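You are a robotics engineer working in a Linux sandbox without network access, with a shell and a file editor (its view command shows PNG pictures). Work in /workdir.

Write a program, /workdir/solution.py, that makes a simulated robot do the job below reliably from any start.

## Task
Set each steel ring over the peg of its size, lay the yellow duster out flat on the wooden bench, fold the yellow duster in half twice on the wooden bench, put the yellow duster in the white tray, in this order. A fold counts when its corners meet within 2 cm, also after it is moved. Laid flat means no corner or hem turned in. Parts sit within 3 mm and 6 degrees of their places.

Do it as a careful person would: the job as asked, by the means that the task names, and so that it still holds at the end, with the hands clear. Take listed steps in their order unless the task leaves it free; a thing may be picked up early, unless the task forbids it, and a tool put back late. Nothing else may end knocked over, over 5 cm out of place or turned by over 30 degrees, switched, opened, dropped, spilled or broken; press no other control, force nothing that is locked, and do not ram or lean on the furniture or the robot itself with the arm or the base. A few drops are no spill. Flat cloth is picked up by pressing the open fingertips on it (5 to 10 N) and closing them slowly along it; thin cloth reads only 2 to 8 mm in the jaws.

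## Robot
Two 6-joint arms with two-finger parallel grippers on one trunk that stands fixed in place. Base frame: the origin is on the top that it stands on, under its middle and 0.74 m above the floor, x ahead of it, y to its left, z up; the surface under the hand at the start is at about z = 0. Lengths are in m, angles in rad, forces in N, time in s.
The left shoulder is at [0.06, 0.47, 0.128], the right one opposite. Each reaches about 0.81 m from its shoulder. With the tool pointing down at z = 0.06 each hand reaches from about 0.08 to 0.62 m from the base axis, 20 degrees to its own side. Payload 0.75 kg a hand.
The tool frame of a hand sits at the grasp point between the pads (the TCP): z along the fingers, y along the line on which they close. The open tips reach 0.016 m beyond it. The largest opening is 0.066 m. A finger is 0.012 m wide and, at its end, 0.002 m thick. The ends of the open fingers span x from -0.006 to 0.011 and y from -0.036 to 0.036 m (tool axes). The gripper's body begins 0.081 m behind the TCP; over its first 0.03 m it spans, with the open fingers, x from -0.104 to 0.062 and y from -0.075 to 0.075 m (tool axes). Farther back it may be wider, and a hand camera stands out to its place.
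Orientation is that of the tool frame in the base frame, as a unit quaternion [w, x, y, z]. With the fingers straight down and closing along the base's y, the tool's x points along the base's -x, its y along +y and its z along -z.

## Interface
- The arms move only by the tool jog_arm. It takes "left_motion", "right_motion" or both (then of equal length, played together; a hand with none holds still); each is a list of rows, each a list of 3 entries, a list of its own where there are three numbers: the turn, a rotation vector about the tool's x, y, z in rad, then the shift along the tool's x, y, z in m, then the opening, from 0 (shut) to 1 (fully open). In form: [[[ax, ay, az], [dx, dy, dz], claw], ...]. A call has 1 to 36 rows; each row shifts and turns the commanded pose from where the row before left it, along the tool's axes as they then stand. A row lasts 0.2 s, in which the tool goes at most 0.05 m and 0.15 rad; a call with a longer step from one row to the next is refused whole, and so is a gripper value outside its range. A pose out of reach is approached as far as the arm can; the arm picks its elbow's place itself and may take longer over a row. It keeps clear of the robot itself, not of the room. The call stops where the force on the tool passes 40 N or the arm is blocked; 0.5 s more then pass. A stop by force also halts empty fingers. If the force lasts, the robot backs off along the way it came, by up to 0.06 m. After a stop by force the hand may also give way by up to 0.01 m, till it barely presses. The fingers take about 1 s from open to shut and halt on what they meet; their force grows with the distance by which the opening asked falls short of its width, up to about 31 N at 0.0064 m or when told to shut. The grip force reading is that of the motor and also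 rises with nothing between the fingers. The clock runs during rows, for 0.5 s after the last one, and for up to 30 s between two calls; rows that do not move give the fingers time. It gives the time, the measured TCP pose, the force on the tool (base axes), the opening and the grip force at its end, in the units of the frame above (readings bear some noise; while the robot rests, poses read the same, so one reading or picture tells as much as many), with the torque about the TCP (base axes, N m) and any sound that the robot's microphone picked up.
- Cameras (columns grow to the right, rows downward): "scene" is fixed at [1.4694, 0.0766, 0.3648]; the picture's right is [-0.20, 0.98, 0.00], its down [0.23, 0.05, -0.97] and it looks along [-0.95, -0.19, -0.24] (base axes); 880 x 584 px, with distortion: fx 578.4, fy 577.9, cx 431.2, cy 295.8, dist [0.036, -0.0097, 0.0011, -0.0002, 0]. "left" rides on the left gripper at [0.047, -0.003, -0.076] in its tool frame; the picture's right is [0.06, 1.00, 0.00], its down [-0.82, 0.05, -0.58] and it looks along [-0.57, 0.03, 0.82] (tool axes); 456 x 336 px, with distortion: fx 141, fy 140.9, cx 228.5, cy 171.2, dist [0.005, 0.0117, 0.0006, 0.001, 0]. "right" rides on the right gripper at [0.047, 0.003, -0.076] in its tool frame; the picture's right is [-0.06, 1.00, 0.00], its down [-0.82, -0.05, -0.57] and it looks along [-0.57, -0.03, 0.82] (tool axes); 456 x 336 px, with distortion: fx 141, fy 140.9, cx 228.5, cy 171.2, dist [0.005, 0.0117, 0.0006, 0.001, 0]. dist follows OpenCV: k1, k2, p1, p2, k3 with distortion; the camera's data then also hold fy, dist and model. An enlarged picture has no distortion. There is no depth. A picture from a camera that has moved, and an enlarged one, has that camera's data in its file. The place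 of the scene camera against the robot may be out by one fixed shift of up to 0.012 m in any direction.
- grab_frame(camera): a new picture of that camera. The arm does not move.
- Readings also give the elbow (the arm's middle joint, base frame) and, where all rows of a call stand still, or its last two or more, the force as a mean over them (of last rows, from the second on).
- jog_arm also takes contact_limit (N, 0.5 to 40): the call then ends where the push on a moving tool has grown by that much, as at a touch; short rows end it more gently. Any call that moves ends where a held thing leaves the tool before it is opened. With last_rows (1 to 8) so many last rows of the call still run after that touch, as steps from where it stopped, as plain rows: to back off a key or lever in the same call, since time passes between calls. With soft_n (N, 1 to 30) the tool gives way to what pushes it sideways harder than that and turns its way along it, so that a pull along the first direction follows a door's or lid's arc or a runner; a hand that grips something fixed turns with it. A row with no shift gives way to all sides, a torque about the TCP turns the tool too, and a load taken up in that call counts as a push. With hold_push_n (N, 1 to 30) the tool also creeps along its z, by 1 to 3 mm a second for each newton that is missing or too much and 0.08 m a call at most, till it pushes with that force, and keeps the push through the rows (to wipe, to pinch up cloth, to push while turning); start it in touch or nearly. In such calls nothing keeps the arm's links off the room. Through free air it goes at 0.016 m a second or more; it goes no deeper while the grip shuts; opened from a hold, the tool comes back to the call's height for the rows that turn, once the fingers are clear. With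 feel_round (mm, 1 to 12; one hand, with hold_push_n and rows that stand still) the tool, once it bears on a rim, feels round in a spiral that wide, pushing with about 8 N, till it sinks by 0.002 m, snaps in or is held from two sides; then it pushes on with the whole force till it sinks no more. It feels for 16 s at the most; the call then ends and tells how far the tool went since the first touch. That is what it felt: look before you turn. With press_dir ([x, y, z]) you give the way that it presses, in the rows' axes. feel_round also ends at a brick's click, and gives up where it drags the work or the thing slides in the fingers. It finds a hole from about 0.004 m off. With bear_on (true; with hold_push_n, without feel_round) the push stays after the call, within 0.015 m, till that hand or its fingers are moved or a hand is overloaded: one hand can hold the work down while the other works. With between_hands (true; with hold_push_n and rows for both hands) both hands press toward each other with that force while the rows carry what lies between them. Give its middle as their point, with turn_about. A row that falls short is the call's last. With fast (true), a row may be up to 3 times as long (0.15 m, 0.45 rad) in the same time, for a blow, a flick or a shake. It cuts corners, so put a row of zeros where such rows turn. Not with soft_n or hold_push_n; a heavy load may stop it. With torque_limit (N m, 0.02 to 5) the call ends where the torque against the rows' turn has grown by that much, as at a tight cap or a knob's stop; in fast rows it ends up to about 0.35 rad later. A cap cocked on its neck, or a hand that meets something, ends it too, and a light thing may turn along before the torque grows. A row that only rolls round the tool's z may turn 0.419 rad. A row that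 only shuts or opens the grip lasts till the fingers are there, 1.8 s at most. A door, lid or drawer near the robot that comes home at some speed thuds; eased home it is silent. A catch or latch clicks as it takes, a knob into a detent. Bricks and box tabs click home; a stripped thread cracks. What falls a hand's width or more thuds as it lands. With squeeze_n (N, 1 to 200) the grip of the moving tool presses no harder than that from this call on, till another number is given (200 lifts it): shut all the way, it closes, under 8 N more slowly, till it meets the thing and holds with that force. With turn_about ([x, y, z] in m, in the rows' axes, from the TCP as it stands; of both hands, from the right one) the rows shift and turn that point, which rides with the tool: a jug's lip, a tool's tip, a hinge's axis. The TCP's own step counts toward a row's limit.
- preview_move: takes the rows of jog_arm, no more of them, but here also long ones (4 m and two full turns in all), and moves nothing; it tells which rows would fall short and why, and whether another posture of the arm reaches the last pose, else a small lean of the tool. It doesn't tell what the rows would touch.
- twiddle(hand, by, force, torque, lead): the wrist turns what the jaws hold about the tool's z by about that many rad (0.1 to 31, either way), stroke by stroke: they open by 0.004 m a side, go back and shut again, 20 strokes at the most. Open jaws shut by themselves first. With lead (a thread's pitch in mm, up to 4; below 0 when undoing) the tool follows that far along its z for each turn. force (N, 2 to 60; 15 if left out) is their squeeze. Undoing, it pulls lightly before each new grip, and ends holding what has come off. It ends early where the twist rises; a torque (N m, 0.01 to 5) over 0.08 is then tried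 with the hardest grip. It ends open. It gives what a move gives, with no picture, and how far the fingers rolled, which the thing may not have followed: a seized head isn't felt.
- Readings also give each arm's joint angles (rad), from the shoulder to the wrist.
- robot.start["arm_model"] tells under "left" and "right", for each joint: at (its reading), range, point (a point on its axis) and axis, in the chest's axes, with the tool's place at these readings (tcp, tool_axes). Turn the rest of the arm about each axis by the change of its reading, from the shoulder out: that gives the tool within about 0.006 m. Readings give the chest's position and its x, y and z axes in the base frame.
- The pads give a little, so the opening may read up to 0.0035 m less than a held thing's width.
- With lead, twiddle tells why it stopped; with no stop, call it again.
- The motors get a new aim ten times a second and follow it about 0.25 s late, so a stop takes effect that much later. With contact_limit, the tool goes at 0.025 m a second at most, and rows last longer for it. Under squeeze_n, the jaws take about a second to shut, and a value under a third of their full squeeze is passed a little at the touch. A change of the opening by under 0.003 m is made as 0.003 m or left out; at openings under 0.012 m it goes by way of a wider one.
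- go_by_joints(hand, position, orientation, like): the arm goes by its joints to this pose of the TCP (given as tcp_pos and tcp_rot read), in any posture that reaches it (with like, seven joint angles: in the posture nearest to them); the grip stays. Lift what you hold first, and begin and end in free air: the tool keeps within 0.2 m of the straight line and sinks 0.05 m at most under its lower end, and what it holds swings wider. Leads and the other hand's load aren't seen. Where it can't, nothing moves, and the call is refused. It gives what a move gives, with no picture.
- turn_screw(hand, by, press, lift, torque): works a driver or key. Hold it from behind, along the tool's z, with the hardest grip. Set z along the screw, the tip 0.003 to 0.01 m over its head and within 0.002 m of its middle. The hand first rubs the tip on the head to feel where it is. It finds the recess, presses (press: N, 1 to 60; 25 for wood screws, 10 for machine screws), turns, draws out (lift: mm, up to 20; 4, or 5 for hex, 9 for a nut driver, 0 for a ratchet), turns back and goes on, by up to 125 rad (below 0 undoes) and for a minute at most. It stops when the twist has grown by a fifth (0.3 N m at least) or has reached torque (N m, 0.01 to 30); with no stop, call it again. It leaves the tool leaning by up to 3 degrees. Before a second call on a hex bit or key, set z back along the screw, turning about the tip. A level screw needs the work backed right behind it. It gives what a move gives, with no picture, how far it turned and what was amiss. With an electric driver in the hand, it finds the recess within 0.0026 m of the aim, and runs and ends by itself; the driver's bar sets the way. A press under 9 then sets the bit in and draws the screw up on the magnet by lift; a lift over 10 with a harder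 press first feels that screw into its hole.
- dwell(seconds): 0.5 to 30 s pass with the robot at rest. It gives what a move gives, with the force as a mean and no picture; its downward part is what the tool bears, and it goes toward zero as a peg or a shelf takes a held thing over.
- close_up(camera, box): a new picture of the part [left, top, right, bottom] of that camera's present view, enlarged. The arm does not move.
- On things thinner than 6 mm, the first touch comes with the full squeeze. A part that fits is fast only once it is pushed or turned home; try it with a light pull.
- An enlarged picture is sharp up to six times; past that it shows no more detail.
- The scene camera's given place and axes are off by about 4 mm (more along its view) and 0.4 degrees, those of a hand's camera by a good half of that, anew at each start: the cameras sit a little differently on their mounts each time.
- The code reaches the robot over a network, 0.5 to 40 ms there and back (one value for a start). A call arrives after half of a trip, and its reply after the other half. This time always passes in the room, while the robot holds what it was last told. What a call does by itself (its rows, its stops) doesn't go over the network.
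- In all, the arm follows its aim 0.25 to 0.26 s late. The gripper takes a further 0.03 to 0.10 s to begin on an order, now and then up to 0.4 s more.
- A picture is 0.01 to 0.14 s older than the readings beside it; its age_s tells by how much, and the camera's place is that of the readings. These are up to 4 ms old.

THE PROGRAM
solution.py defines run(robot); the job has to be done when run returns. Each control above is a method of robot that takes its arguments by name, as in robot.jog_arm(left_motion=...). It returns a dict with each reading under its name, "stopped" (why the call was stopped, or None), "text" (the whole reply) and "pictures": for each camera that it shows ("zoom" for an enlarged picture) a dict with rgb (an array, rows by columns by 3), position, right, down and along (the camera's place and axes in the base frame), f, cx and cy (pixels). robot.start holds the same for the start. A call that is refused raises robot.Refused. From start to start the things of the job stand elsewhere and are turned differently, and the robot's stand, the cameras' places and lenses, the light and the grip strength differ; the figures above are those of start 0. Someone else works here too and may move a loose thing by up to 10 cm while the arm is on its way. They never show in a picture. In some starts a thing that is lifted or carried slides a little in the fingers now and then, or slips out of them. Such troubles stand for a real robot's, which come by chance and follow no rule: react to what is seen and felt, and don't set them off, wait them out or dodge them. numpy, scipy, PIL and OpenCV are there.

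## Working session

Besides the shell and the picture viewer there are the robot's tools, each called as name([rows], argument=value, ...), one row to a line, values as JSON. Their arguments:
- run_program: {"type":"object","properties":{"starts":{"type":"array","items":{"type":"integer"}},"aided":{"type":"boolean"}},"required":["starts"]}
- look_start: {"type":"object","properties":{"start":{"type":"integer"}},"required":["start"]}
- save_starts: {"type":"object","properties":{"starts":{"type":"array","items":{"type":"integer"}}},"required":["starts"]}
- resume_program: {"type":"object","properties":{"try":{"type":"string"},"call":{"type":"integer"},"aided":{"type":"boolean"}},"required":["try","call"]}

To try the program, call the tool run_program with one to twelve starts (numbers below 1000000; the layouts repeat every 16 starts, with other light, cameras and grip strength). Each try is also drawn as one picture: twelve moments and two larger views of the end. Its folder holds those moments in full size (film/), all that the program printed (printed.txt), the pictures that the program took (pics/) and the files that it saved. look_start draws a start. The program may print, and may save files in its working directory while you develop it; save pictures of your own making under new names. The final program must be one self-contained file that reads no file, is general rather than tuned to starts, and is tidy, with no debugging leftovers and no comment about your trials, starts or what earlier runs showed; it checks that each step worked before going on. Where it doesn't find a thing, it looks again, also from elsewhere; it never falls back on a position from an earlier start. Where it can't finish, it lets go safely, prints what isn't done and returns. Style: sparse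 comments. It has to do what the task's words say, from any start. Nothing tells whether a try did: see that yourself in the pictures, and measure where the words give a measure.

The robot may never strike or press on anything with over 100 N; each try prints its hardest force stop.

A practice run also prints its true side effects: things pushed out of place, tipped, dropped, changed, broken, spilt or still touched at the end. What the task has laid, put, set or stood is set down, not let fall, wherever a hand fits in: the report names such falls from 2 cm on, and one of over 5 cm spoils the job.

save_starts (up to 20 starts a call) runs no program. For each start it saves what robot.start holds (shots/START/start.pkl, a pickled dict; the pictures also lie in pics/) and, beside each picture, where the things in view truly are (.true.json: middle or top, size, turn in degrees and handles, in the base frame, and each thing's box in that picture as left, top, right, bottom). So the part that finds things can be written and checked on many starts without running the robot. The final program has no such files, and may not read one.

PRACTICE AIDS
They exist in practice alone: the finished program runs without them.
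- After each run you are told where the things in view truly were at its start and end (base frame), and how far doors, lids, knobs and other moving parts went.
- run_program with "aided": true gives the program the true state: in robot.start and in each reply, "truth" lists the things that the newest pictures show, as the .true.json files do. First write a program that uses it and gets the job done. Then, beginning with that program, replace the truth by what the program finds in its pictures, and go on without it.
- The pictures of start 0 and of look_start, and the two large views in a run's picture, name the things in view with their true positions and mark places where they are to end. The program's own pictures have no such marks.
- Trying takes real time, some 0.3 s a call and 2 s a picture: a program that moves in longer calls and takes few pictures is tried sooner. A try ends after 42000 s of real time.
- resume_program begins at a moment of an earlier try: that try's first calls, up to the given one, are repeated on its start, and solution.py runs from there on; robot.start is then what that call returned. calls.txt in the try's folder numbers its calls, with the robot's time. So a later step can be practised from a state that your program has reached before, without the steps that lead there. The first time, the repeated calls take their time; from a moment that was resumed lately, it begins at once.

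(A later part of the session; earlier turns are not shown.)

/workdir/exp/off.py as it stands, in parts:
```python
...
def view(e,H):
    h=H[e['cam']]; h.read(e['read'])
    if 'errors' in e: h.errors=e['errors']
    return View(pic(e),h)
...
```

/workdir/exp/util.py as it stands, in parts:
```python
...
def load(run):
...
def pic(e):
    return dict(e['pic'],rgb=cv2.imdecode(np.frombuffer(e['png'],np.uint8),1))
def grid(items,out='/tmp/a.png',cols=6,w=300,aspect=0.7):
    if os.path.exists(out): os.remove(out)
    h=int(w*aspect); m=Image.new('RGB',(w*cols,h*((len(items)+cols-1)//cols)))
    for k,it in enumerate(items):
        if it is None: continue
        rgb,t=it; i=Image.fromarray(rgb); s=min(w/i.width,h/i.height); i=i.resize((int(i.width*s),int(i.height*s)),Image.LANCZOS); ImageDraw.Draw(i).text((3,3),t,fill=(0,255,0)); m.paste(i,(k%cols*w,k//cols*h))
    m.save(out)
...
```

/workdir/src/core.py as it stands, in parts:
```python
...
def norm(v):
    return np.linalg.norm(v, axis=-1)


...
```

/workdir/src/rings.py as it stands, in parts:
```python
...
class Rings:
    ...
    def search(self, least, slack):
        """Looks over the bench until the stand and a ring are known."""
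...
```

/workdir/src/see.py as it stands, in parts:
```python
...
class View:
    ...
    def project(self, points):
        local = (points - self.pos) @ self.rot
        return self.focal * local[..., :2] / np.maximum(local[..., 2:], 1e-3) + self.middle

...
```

```bash
cd /workdir; for s in runs/022_start* runs/023_start*; do grep -a "DUSTER sheet\|DUSTER down fold2\|corners from\|PINCH fold2" $s/log.txt | grep -a -B1 -A3 "PINCH fold2 left" | grep -av "^--" | sed "s/^/${s##*t} /; s/sides.*//; s/off \[[^]]*\]//" | cut -c1-150; done | head -120
```

```text
48 DUSTER sheet open 0.51 top 0.016 own [[118, -58, 8], [152, 227, 7], [142, 229, 14], [129, -51, 3]] 
48 PINCH fold2 left 42  F 10.0 w 0.0 FAIL
48    corners from tips [[-96, -238, -32], [-58, 41, -33], [-65, 44, -25], [-85, -232, -38]]
48 PINCH fold2 left 47  F 12.4 w 0.9 OK
48    corners from tips [[-99, -216, -31], [-49, 44, -33], [-49, 50, -21], [-88, -210, -37]]
48 DUSTER down fold2 open 0.33 top 0.035 own [[113, -73, 9], [139, 139, 6], [127, -2, 7], [124, -67, 3]] 
48 DUSTER sheet open 0.33 top 0.033 own [[113, -73, 9], [138, 139, 6], [129, -5, 6], [124, -67, 3]] 
48 DUSTER sheet open 0.49 top 0.015 own [[153, 220, 5], [150, 211, 7], [128, -68, 13], [138, -68, 10]] 
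48 PINCH fold2 left 42  F 7.1 w 0.0 FAIL
48    corners from tips [[-64, 56, -38], [-67, 49, -34], [-92, -227, -27], [-82, -227, -30]]
48 PINCH fold2 left 47  F 13.6 w 2.9 OK
48    corners from tips [[-34, 40, 6], [-50, 39, -2], [-96, -217, -25], [-86, -217, -28]]
48 DUSTER down fold2 open 0.26 top 0.046 own [[154, -4, 33], [139, -7, 32], [127, -67, 12], [138, -68, 10]] 
48 DUSTER sheet open 0.26 top 0.042 own [[137, -58, 16], [127, -62, 15], [126, -68, 8], [136, -70, 7]] 
51 DUSTER sheet open 0.5 top 0.018 own [[123, -61, 9], [147, -53, 8], [141, 225, 1], [131, 198, 14]] 
51 PINCH fold2 left 42  F 9.8 w 0.0 FAIL
51    corners from tips [[-76, -224, -32], [-52, -214, -33], [-52, 48, -40], [-63, 27, -27]]
51 PINCH fold2 left 47  F 9.7 w 2.0 OK
51    corners from tips [[-80, -203, -31], [-56, -194, -32], [-10, 41, -39], [-52, 31, -1]]
51 DUSTER down fold2 open 0.23 top 0.05 own [[122, -67, 8], [146, -57, 8], [191, 23, 9], [149, -3, 26]] 
51 DUSTER sheet open 0.24 top 0.04 own [[123, -67, 9], [147, -57, 7], [171, 15, 12], [142, -22, 28]] 
54 DUSTER sheet open 0.51 top 0.015 own [[134, 215, 14], [133, -56, 11], [116, -70, 1], [155, 219, 1]] 
54 PINCH fold2 left 42  F 7.6 w 1.9 OK
54    corners from tips [[-27, 44, -8], [-70, -214, -29], [-87, -227, -39], [-46, 51, -39]]
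54 DUSTER down fold2 open 0.31 top 0.037 own [[172, 5, 37], [133, -56, 11], [115, -69, 1], [137, 111, 1]] 
54 DUSTER sheet open 0.3 top 0.03 own [[132, -72, 7], [132, -55, 7], [115, -69, 1], [138, 100, 2]] 
54 DUSTER sheet open 0.5 top 0.015 own [[114, 198, 1], [125, -87, 10], [108, -81, 6], [121, 200, 11]] 
54 PINCH fold2 left 42  F 9.0 w 0.7 FAIL
54    corners from tips [[-58, 55, -36], [-54, -228, -29], [-71, -222, -33], [-51, 52, -30]]
54 PINCH fold2 left 47  F 13.6 w 2.3 OK
54    corners from tips [[-36, 52, -7], [-60, -212, -26], [-78, -206, -30], [-36, 42, 1]]
54 DUSTER down fold2 open 0.27 top 0.047 own [[128, 17, 34], [125, -81, 10], [108, -75, 7], [123, 5, 29]] 
54 DUSTER sheet open 0.27 top 0.025 own [[98, -81, 14], [123, -82, 9], [108, -77, 2], [109, -95, 3]] 
56 DUSTER sheet open 0.5 top 0.015 own [[147, -71, 15], [146, -65, 11], [156, 222, 1], [164, 209, 15]] 
56 PINCH fold2 left 48  F 9.6 w 2.9 OK
56    corners from tips [[-76, -230, -20], [-78, -225, -24], [-52, 35, -6], [-59, 19, 13]]
56 DUSTER down fold2 open 0.26 top 0.037 own [[146, -68, 12], [145, -61, 11], [154, -6, 6], [159, -18, 33]] 
56 DUSTER sheet open 0.26 top 0.023 own [[145, -69, 10], [143, -62, 10], [144, -59, 23], [151, -64, 8]] 
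56 DUSTER sheet open 0.5 top 0.016 own [[129, -57, 11], [149, 206, 12], [149, 225, 1], [165, -46, 10]] 
56 PINCH fold2 left 42  F 14.0 w 2.6 OK
56    corners from tips [[-86, -227, -27], [-57, 12, -6], [-48, 36, 9], [-51, -215, -27]]
56 DUSTER down fold2 open 0.27 top 0.059 own [[128, -56, 9], [146, -40, 6], [143, -33, 11], [164, -44, 6]] 
56 DUSTER sheet open 0.27 top 0.024 own [[126, -55, 10], [139, -40, 4], [134, -29, 10], [164, -45, 4]] 
57 DUSTER sheet open 0.5 top 0.018 own [[143, 56, 18], [153, 315, 11], [148, 331, 1], [138, 43, 8]] 
57 PINCH fold2 left 48  F 16.1 w 9.7 OK
57    corners from tips [[-67, -232, -29], [-56, 16, -5], [-68, 32, -21], [-72, -244, -37]]
57 DUSTER down fold2 open 0.32 top 0.05 own [[145, 65, 16], [202, 123, 24], [117, 214, 1], [140, 52, 8]] 
57 DUSTER sheet open 0.32 top 0.039 own [[141, 60, 13], [203, 117, 12], [117, 215, 1], [140, 52, 7]] 
57 DUSTER sheet open 0.43 top 0.026 own [[126, 53, 18], [152, 81, 26], [215, 311, 21], [167, 328, 11]] 
57 PINCH fold2 left 48  F 7.4 w 1.8 OK
57    corners from tips [[-88, -208, -23], [-77, -185, -16], [-3, 2, 27], [-50, 60, -30]]
57 DUSTER down fold2 open 0.26 top 0.052 own [[125, 48, 18], [138, 71, 24], [195, 61, 48], [138, 196, 1]] 
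57 DUSTER sheet open 0.27 top 0.043 own [[125, 48, 18], [137, 71, 24], [192, 35, 6], [137, 196, 1]] 
57 DUSTER sheet open 0.5 top 0.021 own [[155, 58, 21], [144, 53, 17], [140, 341, 1], [127, 324, 12]] 
57 PINCH fold2 left 48  F 8.5 w 1.8 OK
57    corners from tips [[-54, -222, -23], [-65, -227, -27], [-33, -1, 38], [-59, -21, 36]]
57 DUSTER down fold2 open 0.25 top 0.051 own [[154, 58, 19], [143, 55, 15], [175, 65, 49], [215, 74, 14]] 
57 DUSTER sheet open 0.26 top 0.03 own [[154, 58, 20], [143, 55, 16], [161, 64, 17], [214, 77, 14]] 
59 DUSTER sheet open 0.49 top 0.021 own [[134, 208, 9], [147, 208, 1], [100, -74, 5], [109, -61, 21]] 
59 PINCH fold2 left 48  F 14.0 w 1.8 OK
59    corners from tips [[-58, 25, 3], [-46, 37, -32], [-91, -211, -35], [-84, -197, -19]]
59 DUSTER down fold2 open 0.31 top 0.037 own [[128, -73, 22], [139, 127, 1], [99, -74, 5], [107, -60, 21]] 
59 DUSTER sheet open 0.31 top 0.034 own [[117, -96, 1], [139, 125, 1], [99, -75, 1], [98, -68, 13]] 
59 DUSTER sheet open 0.5 top 0.015 own [[128, -65, 12], [142, 216, 9], [147, 228, 1], [129, -62, 1]] 
59 PINCH fold2 left 48  F 7.5 w 2.9 OK
59    corners from tips [[-84, -224, -29], [-58, 34, 6], [-46, 40, -7], [-83, -221, -40]]
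59 DUSTER down fold2 open 0.26 top 0.038 own [[129, -62, 12], [135, 3, 30], [142, 8, 11], [129, -59, 1]] 
59 DUSTER sheet open 0.27 top 0.028 own [[129, -63, 9], [125, -47, 15], [131, -41, 28], [129, -60, 1]] 
60 DUSTER sheet open 0.49 top 0.018 own [[150, 212, 1], [138, -76, 1], [123, -69, 18], [142, 193, 10]] 
60 PINCH fold2 left 42  F 12.1 w 2.2 OK
60    corners from tips [[-55, 33, 15], [-83, -229, -34], [-102, -223, -19], [-68, 18, 2]]
60 DUSTER down fold2 open 0.27 top 0.045 own [[133, -35, 44], [139, -72, 1], [114, -67, 13], [140, -49, 21]] 
60 DUSTER sheet open 0.27 top 0.047 own [[131, -53, 26], [139, -73, 1], [114, -66, 13], [139, -59, 10]] 
61 DUSTER sheet open 0.5 top 0.015 own [[154, 227, 1], [159, -60, 1], [160, -65, 1], [156, 212, 13]] 
61 PINCH fold2 left 42  F 12.9 w 2.2 OK
61    corners from tips [[-52, 33, 9], [-69, -232, -38], [-67, -237, -38], [-56, 17, 7]]
61 DUSTER down fold2 open 0.24 top 0.048 own [[191, -27, 48], [159, -56, 1], [161, -61, 1], [174, -10, 36]] 
61 DUSTER sheet open 0.25 top 0.042 own [[160, -38, 13], [160, -57, 1], [160, -61, 1], [168, -17, 15]] 
62 DUSTER sheet open 0.47 top 0.018 own [[143, -61, 7], [150, 208, 18], [151, 226, 10], [152, -57, 2]] 
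62 PINCH fold2 left 42  F 11.5 w 1.5 OK
62    corners from tips [[-77, -232, -33], [-57, 36, -26], [-64, 52, -30], [-68, -227, -38]]
62 DUSTER down fold2 open 0.32 top 0.044 own [[143, -63, 6], [159, -16, 8], [128, 97, 1], [152, -58, 2]] 
62 DUSTER sheet open 0.33 top 0.04 own [[143, -63, 5], [149, -15, 6], [128, 97, 1], [152, -58, 2]] 
62 DUSTER sheet open 0.49 top 0.025 own [[150, -50, 10], [179, 218, 9], [173, 233, 14], [153, -30, 25]] 
62 PINCH fold2 left 42  F 9.2 w 0.0 FAIL
62    corners from tips [[-87, -224, -30], [-53, 37, -33], [-55, 57, -28], [-83, -205, -15]]
62 PINCH fold2 left 47  F 13.1 w 1.8 OK
62    corners from tips [[-92, -216, -28], [-50, 31, -4], [-55, 43, 16], [-89, -197, -13]]
62 DUSTER down fold2 open 0.26 top 0.057 own [[150, -52, 10], [173, 3, 16], [202, -29, 16], [153, -34, 26]] 
62 DUSTER sheet open 0.26 top 0.033 own [[150, -53, 10], [171, 1, 12], [198, -31, 13], [151, -33, 22]] 
64 DUSTER sheet open 0.45 top 0.028 own [[203, -52, 15], [218, -53, 12], [136, 219, 8], [143, 222, 4]] 
64 PINCH fold2 left 46 step 1.7  roll 3/-37 tilt 0.00 F 11.3 w 2.3 OK
64    corners from tips [[-17, -222, -27], [-1, -225, -30], [-48, 19, 18], [-40, 14, 18]]
64 DUSTER down fold2 open 0.25 top 0.044 own [[178, -51, 13], [199, -56, 12], [200, -2, 36], [209, -3, 36]] 
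64 DUSTER sheet open 0.26 top 0.048 own [[178, -52, 9], [200, -55, 12], [204, -47, 16], [214, -56, 21]] 
64 DUSTER sheet open 0.48 top 0.018 own [[140, 221, 3], [146, 212, 3], [155, -57, 3], [160, -69, 9]] 
64 PINCH fold2 left 40 step 1.2  roll -2/-30 tilt 0.00 F 10.2 w 2.2 OK
64    corners from tips [[-49, 26, 16], [-52, 20, 10], [-59, -224, -36], [-54, -236, -30]]
64 DUSTER down fold2 open 0.24 top 0.05 own [[202, -16, 50], [178, -56, 18], [156, -62, 8], [159, -67, 9]] 
64 DUSTER sheet open 0.25 top 0.049 own [[188, -62, 49], [172, -62, 11], [156, -64, 8], [159, -68, 8]] 
67 DUSTER sheet open 0.5 top 0.017 own [[152, -58, 1], [151, 232, 1], [122, 210, 5], [152, -54, 9]] 
67 PINCH fold2 left 46 step 1.2  roll -1/-26 tilt 0.00 F 10.1 w 0.0 FAIL
67    corners from tips [[-43, -214, -38], [-48, 48, -38], [-74, 23, -38], [-43, -210, -29]]
67 DUSTER down fold2 open 0.47 top 0.029 own [[152, -58, 1], [147, 204, 1], [121, 179, 1], [152, -54, 10]] 
67 PINCH fold2 left 50 step 0.6  roll -2/-12 tilt 0.00 F 10.6 w 2.1 OK
67    corners from tips [[-40, -180, -35], [-46, 62, -35], [-44, 10, 37], [-40, -175, -26]]
67 DUSTER down fold2 open 0.28 top 0.051 own [[152, -58, 1], [120, 111, 5], [181, -9, 51], [159, -48, 19]] 
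67 DUSTER sheet open 0.29 top 0.049 own [[152, -58, 1], [121, 112, 4], [165, -8, 18], [156, -48, 15]] 
67 DUSTER sheet open 0.51 top 0.016 own [[145, 227, 2], [149, -56, 8], [152, -62, 6], [144, 211, 8]] 
67 PINCH fold2 left 46 step 1.2  roll -6/-26 tilt 0.00 F 10.9 w 3.2 OK
67    corners from tips [[-46, 36, 2], [-65, -226, -30], [-62, -232, -31], [-57, 22, 13]]
67 DUSTER down fold2 open 0.26 top 0.049 own [[156, -4, 15], [146, -56, 7], [150, -62, 6], [158, -24, 31]] 
67 DUSTER sheet open 0.26 top 0.023 own [[154, -57, 21], [145, -56, 6], [149, -62, 6], [154, -58, 7]] 
69 DUSTER sheet open 0.45 top 0.028 own [[152, 228, 1], [142, 213, 8], [134, 25, 10], [155, -11, 10]] 
69 PINCH fold2 left 40 step 1.7  roll 3/-42 tilt 0.00 F 8.7 w 2.3 OK
69    corners from tips [[-53, 17, 16], [-72, 15, 4], [-81, -149, -29], [-60, -185, -28]]
69 DUSTER down fold2 open 0.2 top 0.061 own [[172, 13, 33], [184, -21, 26], [137, 37, 4], [159, 0, 13]] 
69 DUSTER sheet open 0.23 top 0.046 own [[165, 17, 18], [173, -24, 20], [137, 37, 3], [158, -1, 13]] 
69 DUSTER sheet open 0.5 top 0.027 own [[157, -30, 13], [120, -23, 7], [121, 260, 1], [130, 240, 2]] 
69 PINCH fold2 left 46 step 1.7  roll -1/-37 tilt 0.00 F 10.1 w 4.6 OK
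```

```bash
cd /workdir; for s in 128 134 131 138 141 137; do echo "== $s"; grep -a "DUSTER\|MEASURE\|PINCH\|IRON\|TAMP" runs/028_start$s/log.txt | grep -a -B9 -A4 "PINCH fold1 left" | sed 's/off \[[^]]*\]//' | cut -c1-190 | grep -av "IRON\|TAMP"; done; python3 exp/util.py 6 300 'hang fold1' runs/028_start*
```

```text
== 128
DUSTER down pair open 0.96 top 0.034 own [[175, -50, 17], [172, 194, 24], [438, 233, 1], [429, -51, 9]] sides [244 270 284 254] diag [387 355]
DUSTER laid open 0.98 top 0.01 own [[151, -69, 4], [155, 211, 10], [438, 233, 1], [429, -51, 9]] sides [280 284 284 279] diag [417 379]
DUSTER laid open 0.99 top 0.01 own [[142, -76, 3], [152, 208, 10], [434, 228, 1], [425, -54, 9]] sides [284 283 282 284] diag [422 378]
DUSTER sheet open 1.0 top 0.009 own [[142, -76, 3], [139, 218, 8], [433, 230, 1], [425, -54, 9]] sides [294 294 284 284] diag [422 395]
MEASURE 0 blunt [0, 10, 1, 5] sides [294, 292, 295, 295] dents [1, 2, 1, 2] moved [[-1, 1], [0, -1], [0, 0], [-1, 0]] own [0, 3, 2, 1] z [3, 9, 1, 8] err [[0, 3], [11, -11], [2, -3], [2, 4]]
PINCH fold1 left 45  roll 7/-6 tilt 0.00 F 8.0 w 1.7 OK
PINCH fold1 right 45  roll -1/4 tilt 0.00 F 8.5 w 2.0 OK
DUSTER hang fold1 open 0.07 top 0.182 own [[137, -50, 32], [129, 243, 35], [145, 254, 36], [154, -31, 43]] sides [293  19 285  28] diag [304 275]
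DUSTER down fold1 open 0.47 top 0.024 own [[276, -50, 5], [278, 242, 8], [279, 252, 1], [292, -31, 1]] sides [292  12 283  25] diag [302 273]
DUSTER sheet open 0.51 top 0.008 own [[277, -50, 5], [278, 241, 8], [279, 252, 1], [292, -31, 1]] sides [291  13 283  25] diag [302 272]
== 134
DUSTER sheet open 0.98 top 0.012 own [[433, 227, 12], [144, 227, 1], [148, -70, 1], [435, -52, 10]] sides [289 297 288 279] diag [412 403]
MEASURE 0 blunt [-1, 8, 9, 1] sides [293, 286, 293, 290] dents [2, 0, 1, 1] moved [[-2, 5], [-3, 6], [-3, 5], [-4, 4]] own [2, 3, 0, 1] z [1, 10, 12, 1] err [[-3, 3], [2, -5], [2, 3], [-2, -
DUSTER sheet open 0.98 top 0.008 own [[438, 234, 6], [145, 227, 1], [149, -68, 1], [436, -53, 1]] sides [293 295 287 287] diag [418 404]
MEASURE 0 blunt [0, 4, 3, 2] sides [289, 290, 294, 291] dents [1, 2, 2, 1] moved [[0, 1], [-1, 1], [0, 1], [-1, 1]] own [2, 3, 0, 1] z [1, 1, 6, 1] err [[-4, 2], [-1, -3], [-2, 0], [-3, -2]]
PINCH fold1 left 45  roll 4/-6 tilt 0.00 F 11.2 w 1.9 OK
PINCH fold1 right 45  roll -1/4 tilt 0.00 F 9.1 w 2.2 OK
DUSTER hang fold1 open 0.08 top 0.184 own [[160, 255, 41], [143, 252, 38], [144, -42, 26], [157, -25, 28]] sides [ 18 294  21 280] diag [298 278]
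DUSTER down fold1 open 0.48 top 0.025 own [[284, 253, 1], [278, 247, 1], [277, -50, 1], [296, -28, 1]] sides [  8 297  29 281] diag [303 276]
DUSTER sheet open 0.5 top 0.012 own [[284, 253, 1], [278, 247, 1], [278, -49, 1], [297, -27, 1]] sides [  8 296  29 280] diag [302 275]
== 131
DUSTER down pair open 0.91 top 0.036 own [[407, 257, 2], [173, 197, 26], [181, -55, 32], [435, -31, 7]] sides [243 252 256 289] diag [386 348]
DUSTER laid open 0.98 top 0.012 own [[407, 257, 2], [134, 216, 9], [147, -67, 1], [435, -31, 7]] sides [276 283 290 289] diag [415 389]
DUSTER laid open 0.98 top 0.012 own [[406, 254, 2], [134, 216, 8], [141, -71, 1], [431, -35, 7]] sides [275 287 292 290] diag [419 389]
DUSTER sheet open 0.99 top 0.008 own [[406, 254, 1], [118, 224, 2], [141, -69, 1], [431, -35, 7]] sides [290 294 292 290] diag [418 406]
MEASURE 0 blunt [-1, 2, 2, 6] sides [294, 290, 290, 295] dents [3, 1, 0, 1] moved [[1, 0], [1, -2], [2, -1], [1, 0]] own [2, 3, 0, 1] z [1, 7, 1, 2] err [[2, 3], [4, 3], [-1, 2], [-1, 4]]
PINCH fold1 left 45  roll 4/-5 tilt 0.00 F 9.7 w 2.3 OK
PINCH fold1 right 45  roll -2/5 tilt 0.00 F 10.1 w 1.9 OK
DUSTER hang fold1 open 0.11 top 0.183 own [[153, 244, 37], [137, 239, 38], [145, -55, 36], [168, -44, 42]] sides [ 17 294  26 288] diag [299 285]
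DUSTER down fold1 open 0.47 top 0.035 own [[274, 240, 1], [273, 234, 3], [281, -59, 2], [287, -54, 1]] sides [  6 293   8 294] diag [299 288]
DUSTER sheet open 0.51 top 0.013 own [[274, 240, 1], [273, 234, 3], [281, -59, 3], [287, -54, 1]] sides [  6 293   8 294] diag [299 288]
== 138
DUSTER down pair open 0.96 top 0.03 own [[182, -57, 30], [438, -74, 1], [447, 223, 1], [176, 193, 19]] sides [258 297 273 250] diag [387 375]
DUSTER laid open 1.0 top 0.009 own [[145, -76, 3], [437, -75, 1], [444, 220, 1], [159, 209, 9]] sides [292 295 285 285] diag [421 397]
DUSTER laid open 0.98 top 0.009 own [[146, -83, 1], [437, -76, 1], [440, 219, 1], [155, 204, 9]] sides [291 295 286 287] diag [421 397]
DUSTER sheet open 0.98 top 0.008 own [[145, -81, 1], [437, -76, 1], [441, 219, 1], [147, 215, 8]] sides [292 295 294 296] diag [421 411]
MEASURE 0 blunt [0, 2, 1, 4] sides [296, 293, 294, 293] dents [2, 1, 1, 1] moved [[-1, 2], [0, 0], [0, 0], [0, 0]] own [0, 1, 2, 3] z [1, 1, 1, 8] err [[-4, 6], [0, 3], [-3, 1], [-3, 4]]
PINCH fold1 left 45  roll -3/-6 tilt 0.00 F 10.9 w 1.8 OK
PINCH fold1 right 45  roll 1/4 tilt 0.00 F 8.3 w 1.8 OK
DUSTER hang fold1 open 0.08 top 0.183 own [[136, -48, 22], [138, -39, 27], [148, 254, 37], [133, 246, 37]] sides [ 10 293  17 294] diag [303 285]
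DUSTER down fold1 open 0.46 top 0.034 own [[277, -51, 14], [282, -46, 9], [286, 251, 1], [279, 243, 9]] sides [  9 297  13 294] diag [302 289]
DUSTER sheet open 0.53 top 0.015 own [[281, -52, 15], [285, -48, 10], [286, 248, 1], [283, 240, 9]] sides [  8 296  12 292] diag [300 288]
== 141
DUSTER laid open 0.97 top 0.01 own [[119, -60, 1], [411, -76, 2], [433, 217, 1], [155, 209, 10]] sides [292 294 278 272] diag [419 383]
DUSTER sheet open 0.97 top 0.012 own [[119, -60, 1], [411, -76, 2], [433, 217, 1], [148, 217, 12]] sides [292 294 285 279] diag [419 394]
MEASURE 0 blunt [0, 3, 1, 10] sides [291, 290, 287, 289] dents [2, 0, 2, 3] moved [[-1, 4], [0, 5], [-1, 5], [-2, 4]] own [0, 1, 2, 3] z [1, 2, 1, 12] err [[5, -2], [4, -2], [2, -6], [0, 8]]
DUSTER sheet open 0.97 top 0.008 own [[119, -60, 1], [411, -76, 2], [433, 217, 1], [143, 221, 8]] sides [292 294 290 282] diag [419 400]
MEASURE 0 blunt [0, 2, 1, 7] sides [291, 290, 290, 289] dents [2, 1, 2, 3] moved [[-1, 0], [0, 1], [-1, 2], [-2, 0]] own [0, 1, 2, 3] z [1, 2, 1, 8] err [[4, -2], [3, -1], [2, -5], [2, 5]]
PINCH fold1 left 45  roll 11/-6 tilt 0.00 F 11.3 w 2.1 OK
PINCH fold1 right 45  roll -2/3 tilt 0.00 F 9.9 w 2.1 OK
DUSTER hang fold1 open 0.09 top 0.182 own [[141, -46, 28], [158, -39, 30], [141, 256, 36], [125, 238, 41]] sides [ 18 296  25 285] diag [302 279]
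DUSTER down fold1 open 0.45 top 0.034 own [[271, -44, 1], [279, -42, 1], [281, 254, 1], [281, 239, 10]] sides [  8 296  17 283] diag [298 281]
DUSTER sheet open 0.49 top 0.01 own [[273, -44, 1], [279, -42, 1], [281, 254, 1], [281, 238, 10]] sides [  6 296  18 282] diag [298 280]
== 137
DUSTER down pair open 0.99 top 0.034 own [[178, 50, 34], [173, 295, 19], [440, 333, 1], [440, 40, 1]] sides [246 270 293 264] diag [387 370]
DUSTER laid open 1.0 top 0.011 own [[147, 32, 1], [154, 315, 11], [439, 332, 1], [440, 40, 1]] sides [283 286 292 293] diag [419 397]
DUSTER laid open 0.99 top 0.011 own [[144, 26, 1], [152, 313, 11], [436, 330, 1], [439, 39, 1]] sides [287 285 291 295] diag [422 397]
DUSTER sheet open 0.99 top 0.009 own [[144, 26, 1], [143, 321, 7], [436, 330, 1], [439, 39, 1]] sides [295 293 291 295] diag [422 409]
MEASURE 0 blunt [0, 5, 1, 4] sides [294, 293, 293, 293] dents [2, 1, 0, 2] moved [[0, 0], [0, -1], [1, 0], [0, 0]] own [0, 3, 2, 1] z [1, 1, 1, 7] err [[2, 2], [1, -5], [1, -4], [1, 0]]
PINCH fold1 left 45  roll 8/-7 tilt 0.00 F 14.0 w 1.9 OK
PINCH fold1 right 45  roll -12/4 tilt 0.00 F 9.7 w 1.9 OK
DUSTER hang fold1 open 0.07 top 0.183 own [[137, 8, 28], [137, 301, 37], [146, 311, 38], [139, 21, 33]] sides [293  13 290  14] diag [303 280]
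DUSTER down fold1 open 0.45 top 0.025 own [[277, 3, 1], [274, 296, 8], [281, 304, 1], [289, 6, 1]] sides [293  13 298  12] diag [301 290]
DUSTER sheet open 0.51 top 0.013 own [[287, 1, 9], [276, 294, 8], [281, 304, 1], [291, 7, 6]] sides [293  13 297   8] diag [303 287]
```

```bash
cd /workdir; grep -a "SHEET\|MEASURE\|PINCH\|TROUBLE\|SHORT" runs/028_start130/log.txt | sed 's/off \[[^]]*\]//' | cut -c1-230; python3 exp/seq.py runs/028_start*
```

```text
SHEET t=207 folds 0 sm 0 area 0.255 True box [175. 175.] sides [165. 160. 147. 166.] blunt [11, 35, 27, 17] all [(442, 126, 9.7), (450, 80, 5.2), (564, 81, 5.2), (612, 151, 4.4), (433, 201, 6.3), (429, 164, 6.4)]
PINCH first left 36 step 1.3  roll 5/36 tilt 0.00 F 7.1 w 2.1 OK
PINCH trail right 33 step 1.3  roll 5/39 tilt 0.00 F 6.7 w 1.4 OK
PINCH apex left 33 step 1.3  roll 6/-39 tilt 0.00 F 6.5 w 2.1 OK
SHEET t=307 folds 0 sm 0 area 0.975 True box [301. 292.] sides [295. 273. 286. 291.] blunt [2, 28, 9, 8] all [(143, -60, 1.1), (433, 27, 3.4), (411, 247, 3.2), (129, 226, 2.3)]
MEASURE 0 blunt [0, 26, 9, 10] sides [296, 272, 287, 292] dents [13, 7, 1, 2] moved [[-1, 1], [-1, 3], [0, 2], [-1, 2]] own [0, 1, 2, 3] z [1, 1, 15, 15] err [[-4, 3], [44, -35], [-9, 14], [-14, 8]]
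SHEET t=364 folds 0 sm 1 area 0.983 True box [297. 297.] sides [291. 278. 291. 291.] blunt [2, 30, 2, 6] all [(145, -57, 1.2), (430, 30, 3.5), (412, 262, 2.1), (126, 229, 2.2)]
MEASURE 0 blunt [0, 29, 2, 10] sides [291, 275, 292, 293] dents [17, 11, 1, 1] moved [[0, -1], [0, 3], [0, 0], [0, 1]] own [0, 1, 2, 3] z [1, 1, 11, 16] err [[-4, 4], [43, -38], [-9, 6], [-13, 6]]
PINCH pair left 33 step 1.3  roll 0/39 tilt 0.00 F 12.8 w 1.8 OK
PINCH pair right 33 step 1.3  roll 2/-39 tilt 0.00 F 7.9 w 1.2 OK
SHEET t=436 folds 0 sm 0 area 0.995 True box [295. 299.] sides [292. 280. 292. 292.] blunt [2, 31, 2, 5] all [(139, -67, 1.9), (432, 1, 3.3), (430, 232, 2.0), (139, 225, 2.3)]
MEASURE 0 blunt [0, 28, 2, 8] sides [293, 279, 292, 293] dents [15, 11, 1, 2] moved [[0, -1], [0, 2], [0, 1], [-1, 0]] own [0, 1, 2, 3] z [2, 1, 11, 14] err [[-6, 6], [38, -43], [-10, 7], [-11, 6]]
SHEET t=475 folds 0 sm 1 area 0.993 True box [295. 298.] sides [291. 278. 293. 293.] blunt [1, 30, 2, 4] all [(138, -65, 1.6), (430, 1, 3.2), (429, 233, 1.9), (139, 229, 1.8)]
MEASURE 0 blunt [0, 26, 3, 8] sides [293, 277, 294, 294] dents [16, 10, 1, 0] moved [[0, -2], [1, 2], [0, 0], [-1, 0]] own [0, 1, 2, 3] z [2, 1, 11, 15] err [[-7, 6], [38, -42], [-9, 8], [-11, 6]]
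PINCH pair left 33 step 1.3  roll 3/39 tilt 0.00 F 13.7 w 1.8 OK
PINCH pair right 33 step 1.3  roll 0/-39 tilt 0.00 F 9.1 w 1.6 OK
SHEET t=548 folds 0 sm 0 area 0.996 True box [299. 295.] sides [294. 277. 292. 292.] blunt [1, 27, 3, 1] all [(142, -67, 1.7), (437, -8, 3.3), (439, 224, 2.1), (147, 229, 1.3)]
MEASURE 0 blunt [0, 26, 3, 3] sides [294, 277, 293, 292] dents [12, 5, 1, 1] moved [[1, -1], [1, -1], [1, -1], [0, 0]] own [0, 1, 2, 3] z [2, 1, 11, 10] err [[-5, 5], [38, -42], [-9, 8], [-9, 1]]
SHEET t=575 folds 0 sm 1 area 0.992 True box [299. 295.] sides [291. 275. 293. 293.] blunt [1, 27, 3, 1] all [(141, -67, 2.3), (434, -9, 3.5), (440, 224, 2.3), (147, 228, 0.9)]
MEASURE 0 blunt [0, 24, 4, 4] sides [291, 275, 294, 293] dents [14, 5, 1, 1] moved [[-1, -1], [0, 1], [0, 0], [-1, 0]] own [0, 1, 2, 3] z [2, 1, 11, 10] err [[-5, 5], [36, -41], [-9, 9], [-9, 1]]
PINCH pair left 33 step 1.3  roll -3/39 tilt 0.00 F 11.3 w 1.6 OK
PINCH pair right 33 step 1.3  roll -3/-39 tilt 0.00 F 9.5 w 1.8 OK
SHEET t=647 folds 0 sm 0 area 1.002 True box [298. 298.] sides [296. 278. 293. 293.] blunt [2, 29, 2, 2] all [(143, -69, 1.6), (439, -8, 4.0), (438, 225, 2.4), (146, 226, 0.8)]
MEASURE 0 blunt [0, 25, 3, 2] sides [295, 277, 293, 294] dents [14, 7, 2, 2] moved [[1, 0], [-1, 0], [0, -1], [1, 0]] own [0, 1, 2, 3] z [1, 1, 11, 7] err [[-4, 5], [37, -43], [-8, 7], [-8, 1]]
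SHEET t=680 folds 0 sm 1 area 0.997 True box [296. 296.] sides [294. 278. 293. 292.] blunt [1, 31, 2, 1] all [(144, -68, 1.0), (438, -4, 3.5), (438, 225, 2.1), (147, 227, 1.2)]
MEASURE 0 blunt [0, 28, 3, 2] sides [292, 277, 294, 293] dents [16, 11, 1, 1] moved [[1, 0], [-1, 2], [0, 0], [0, 0]] own [0, 1, 2, 3] z [1, 1, 11, 7] err [[-4, 6], [38, -43], [-8, 8], [-8, 1]]
PINCH pair left 33 step 1.3  roll 1/39 tilt 0.00 F 8.7 w 1.8 OK
PINCH pair right 33 step 1.3  roll -6/-39 tilt 0.00 F 9.5 w 1.6 OK
SHEET t=752 folds 0 sm 0 area 0.999 True box [296. 298.] sides [294. 278. 293. 292.] blunt [0, 29, 2, 3] all [(145, -69, 2.0), (439, -7, 3.6), (439, 227, 2.3), (148, 224, 1.7)]
MEASURE 0 blunt [-1, 26, 3, 5] sides [293, 278, 294, 292] dents [13, 8, 1, 1] moved [[-1, -1], [-1, 0], [0, 0], [-1, 0]] own [0, 1, 2, 3] z [2, 1, 11, 8] err [[-5, 7], [36, -42], [-8, 7], [-8, 5]]
SHEET t=779 folds 0 sm 1 area 0.992 True box [295. 298.] sides [291. 279. 293. 293.] blunt [1, 30, 2, 4] all [(146, -69, 1.8), (437, -4, 3.8), (441, 227, 1.8), (147, 224, 1.6)]
MEASURE 0 blunt [0, 26, 4, 6] sides [291, 275, 294, 294] dents [17, 11, 1, 1] moved [[0, -1], [0, 4], [0, 0], [-1, 0]] own [0, 1, 2, 3] z [2, 1, 11, 8] err [[-5, 6], [37, -42], [-8, 8], [-8, 6]]
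PINCH pair left 33 step 1.3  roll 5/39 tilt 0.00 F 10.3 w 1.8 OK
PINCH pair right 33 step 1.3  roll 1/-39 tilt 0.00 F 7.6 w 2.1 OK
128 S6 .23 qta ii .74 q t! t a ii .83 p ii .98 i .99 p ii .0 F .51{13,24} G3.1 .25{29} ii S2.4
129 S6 .27 qta ii .96 i .98 p ii .98 F .52{12,15} G2.1 .27{41} ii S3.4 i .26{40} DONE@649
     
130 S6 .26 qta ii .95 iii .96 p ii .97 ii .97 p ii .97 i .96 p ii .97 i .96 p ii .96 i .95 p ii
131 S6 .26 qta ii .82 p ii .99 F .51{6,8} G3.0 .27{19} ii S2.7 i .26{22} DONE@610
     
132 S6 .29 qta ii .97 i .97 p ii .99 i .99 p ii .0 i .0 p! p ii .0 F .5{3,18} G2.3 .27{30} ii S3.5
133 S6 .28 qta ii .98 i .99 F .51{4,8} G2.9 .26{53} ii S1.8 i .27{29} DONE@584
     
134 S6 .23 q t <d corner shows> .48 qta ii .98 ii .98 F .5{8,29} G2.4 .26{64} i S7.0 i .28{25} DONE@591
     
135 S6 .24 qta ii .99 F .52{5,10} G2.9 .24{61} i S2.9 i .27{16} DONE@478
     
137 S5 .27 q t! t <d corner shows> .48 q t! t a ii .98 ii .99 p ii .0 i .99 p ii .99 F .51{7,13} G3.1
138 S6 .28 qta ii .98 i .99 p ii .98 i .99 p ii .98 F .53{7,11} G2.8 .26{13} i S3.8 .24{6} DONE@631
     
140 S6 .28 q short .36 p i .59 p ii .99 F .51{6,8} G2.4 .25{38} ii S2.4 i .26{32} DONE@629
     
141 S6 .28 qta ii .97 i .97 F .49{6,18} G4.6 .25{55} ii S3.5 i .28{25} DONE@602
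     
```

```bash
cd /workdir; cat exp/off.py; cat > exp/pk.py <<'E'
import sys,glob,re; sys.path.insert(0,'/workdir/exp')
from off import *
items=[]
for r in sorted(glob.glob('/workdir/runs/%s_start*'%sys.argv[1])):
    for e in load(r):
        if re.search(sys.argv[2],e['tag']) and e['cam']!='scene':
            T=[t for t in e['truth'] or [] if 'yellow duster' in t['name']]
            if not T: continue
            c=np.array(T[0]['own_corners']); s=np.linalg.norm(c[:,None]-c,axis=-1).max()
            if s>0.1: continue
            v=view(e); m=c.mean(0); p=pic(e); rgb=p['rgb'].copy()
            for k,q in enumerate(c):
                u=v.project(q); cv2.circle(rgb,tuple(int(x) for x in u),2,(255,0,0) if k%2 else (0,0,255),-1)
            items.append((rgb,f"{r.split('start')[-1]}:{e['n']} {e['tag']} {s*1000:.0f}"))
grid(items,cols=int(sys.argv[3]),w=int(sys.argv[4]))
E
python3 exp/pk.py 028 'zoom (laid|ironed|stowed)' 7 270
```

```text
"""offline helpers: exec(open('/workdir/exp/off.py').read())"""
import sys,time,os,pickle,json; sys.path.insert(0,'/workdir/exp')
from util import *
def log(*a): pass
exec(open('/workdir/src/core.py').read()+open('/workdir/src/see.py').read()+open('/workdir/src/sheet.py').read())
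NM={'eight':8,'twelve':12,'sixteen':16,'twenty':20,'twenty-four':24,'thirty':30}
def truth(e): return {NM[t['name'].split()[0]]:t for t in e['truth'] or [] if 'setting ring' in t['name']}
def thing(e,name): return ([t for t in e['truth'] or [] if name in t['name']]+[None])[0]
def hands(s):
    st=pickle.load(open(f'/workdir/shots/{s%16}/start.pkl','rb')); return {k:Hand(k,st) for k in ('left','right')}
def view(e,H):
    h=H[e['cam']]; h.read(e['read'])
    if 'errors' in e: h.errors=e['errors']
    return View(pic(e),h)
def dot(im,v,p,c=(0,255,0),r=3):
    for u in v.project(np.atleast_2d(p)): cv2.circle(im,(int(u[0]),int(u[1])),r,c,-1)
def drawn(v,s,scale=1):
    im=cv2.resize(v.rgb,None,fx=scale,fy=scale)
    cv2.polylines(im,[(v.project(s.outline)*scale).astype(np.int32)],True,(255,0,255),1)
    for c in s.corners:
        u=(v.project(c.tip)*scale).astype(int); w=(v.project(c.tip+c.inward*.02)*scale).astype(int); cv2.line(im,tuple(map(int,u)),tuple(map(int,w)),(0,0,255),2); cv2.putText(im,f'{c.flaw:.1f}',tuple(map(int,u)),0,.6,(0,0,0),2)
    return im
def middle_of(v): return v.ground(np.array(v.rgb.shape[1::-1])/2.,0.)
np.set_printoptions(precision=4,suppress=True,linewidth=200)Traceback (most recent call last):
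  File "/workdir/exp/pk.py", line 11, in <module>
    v=view(e); m=c.mean(0); p=pic(e); rgb=p['rgb'].copy()
TypeError: view() missing 1 required positional argument: 'H'
```

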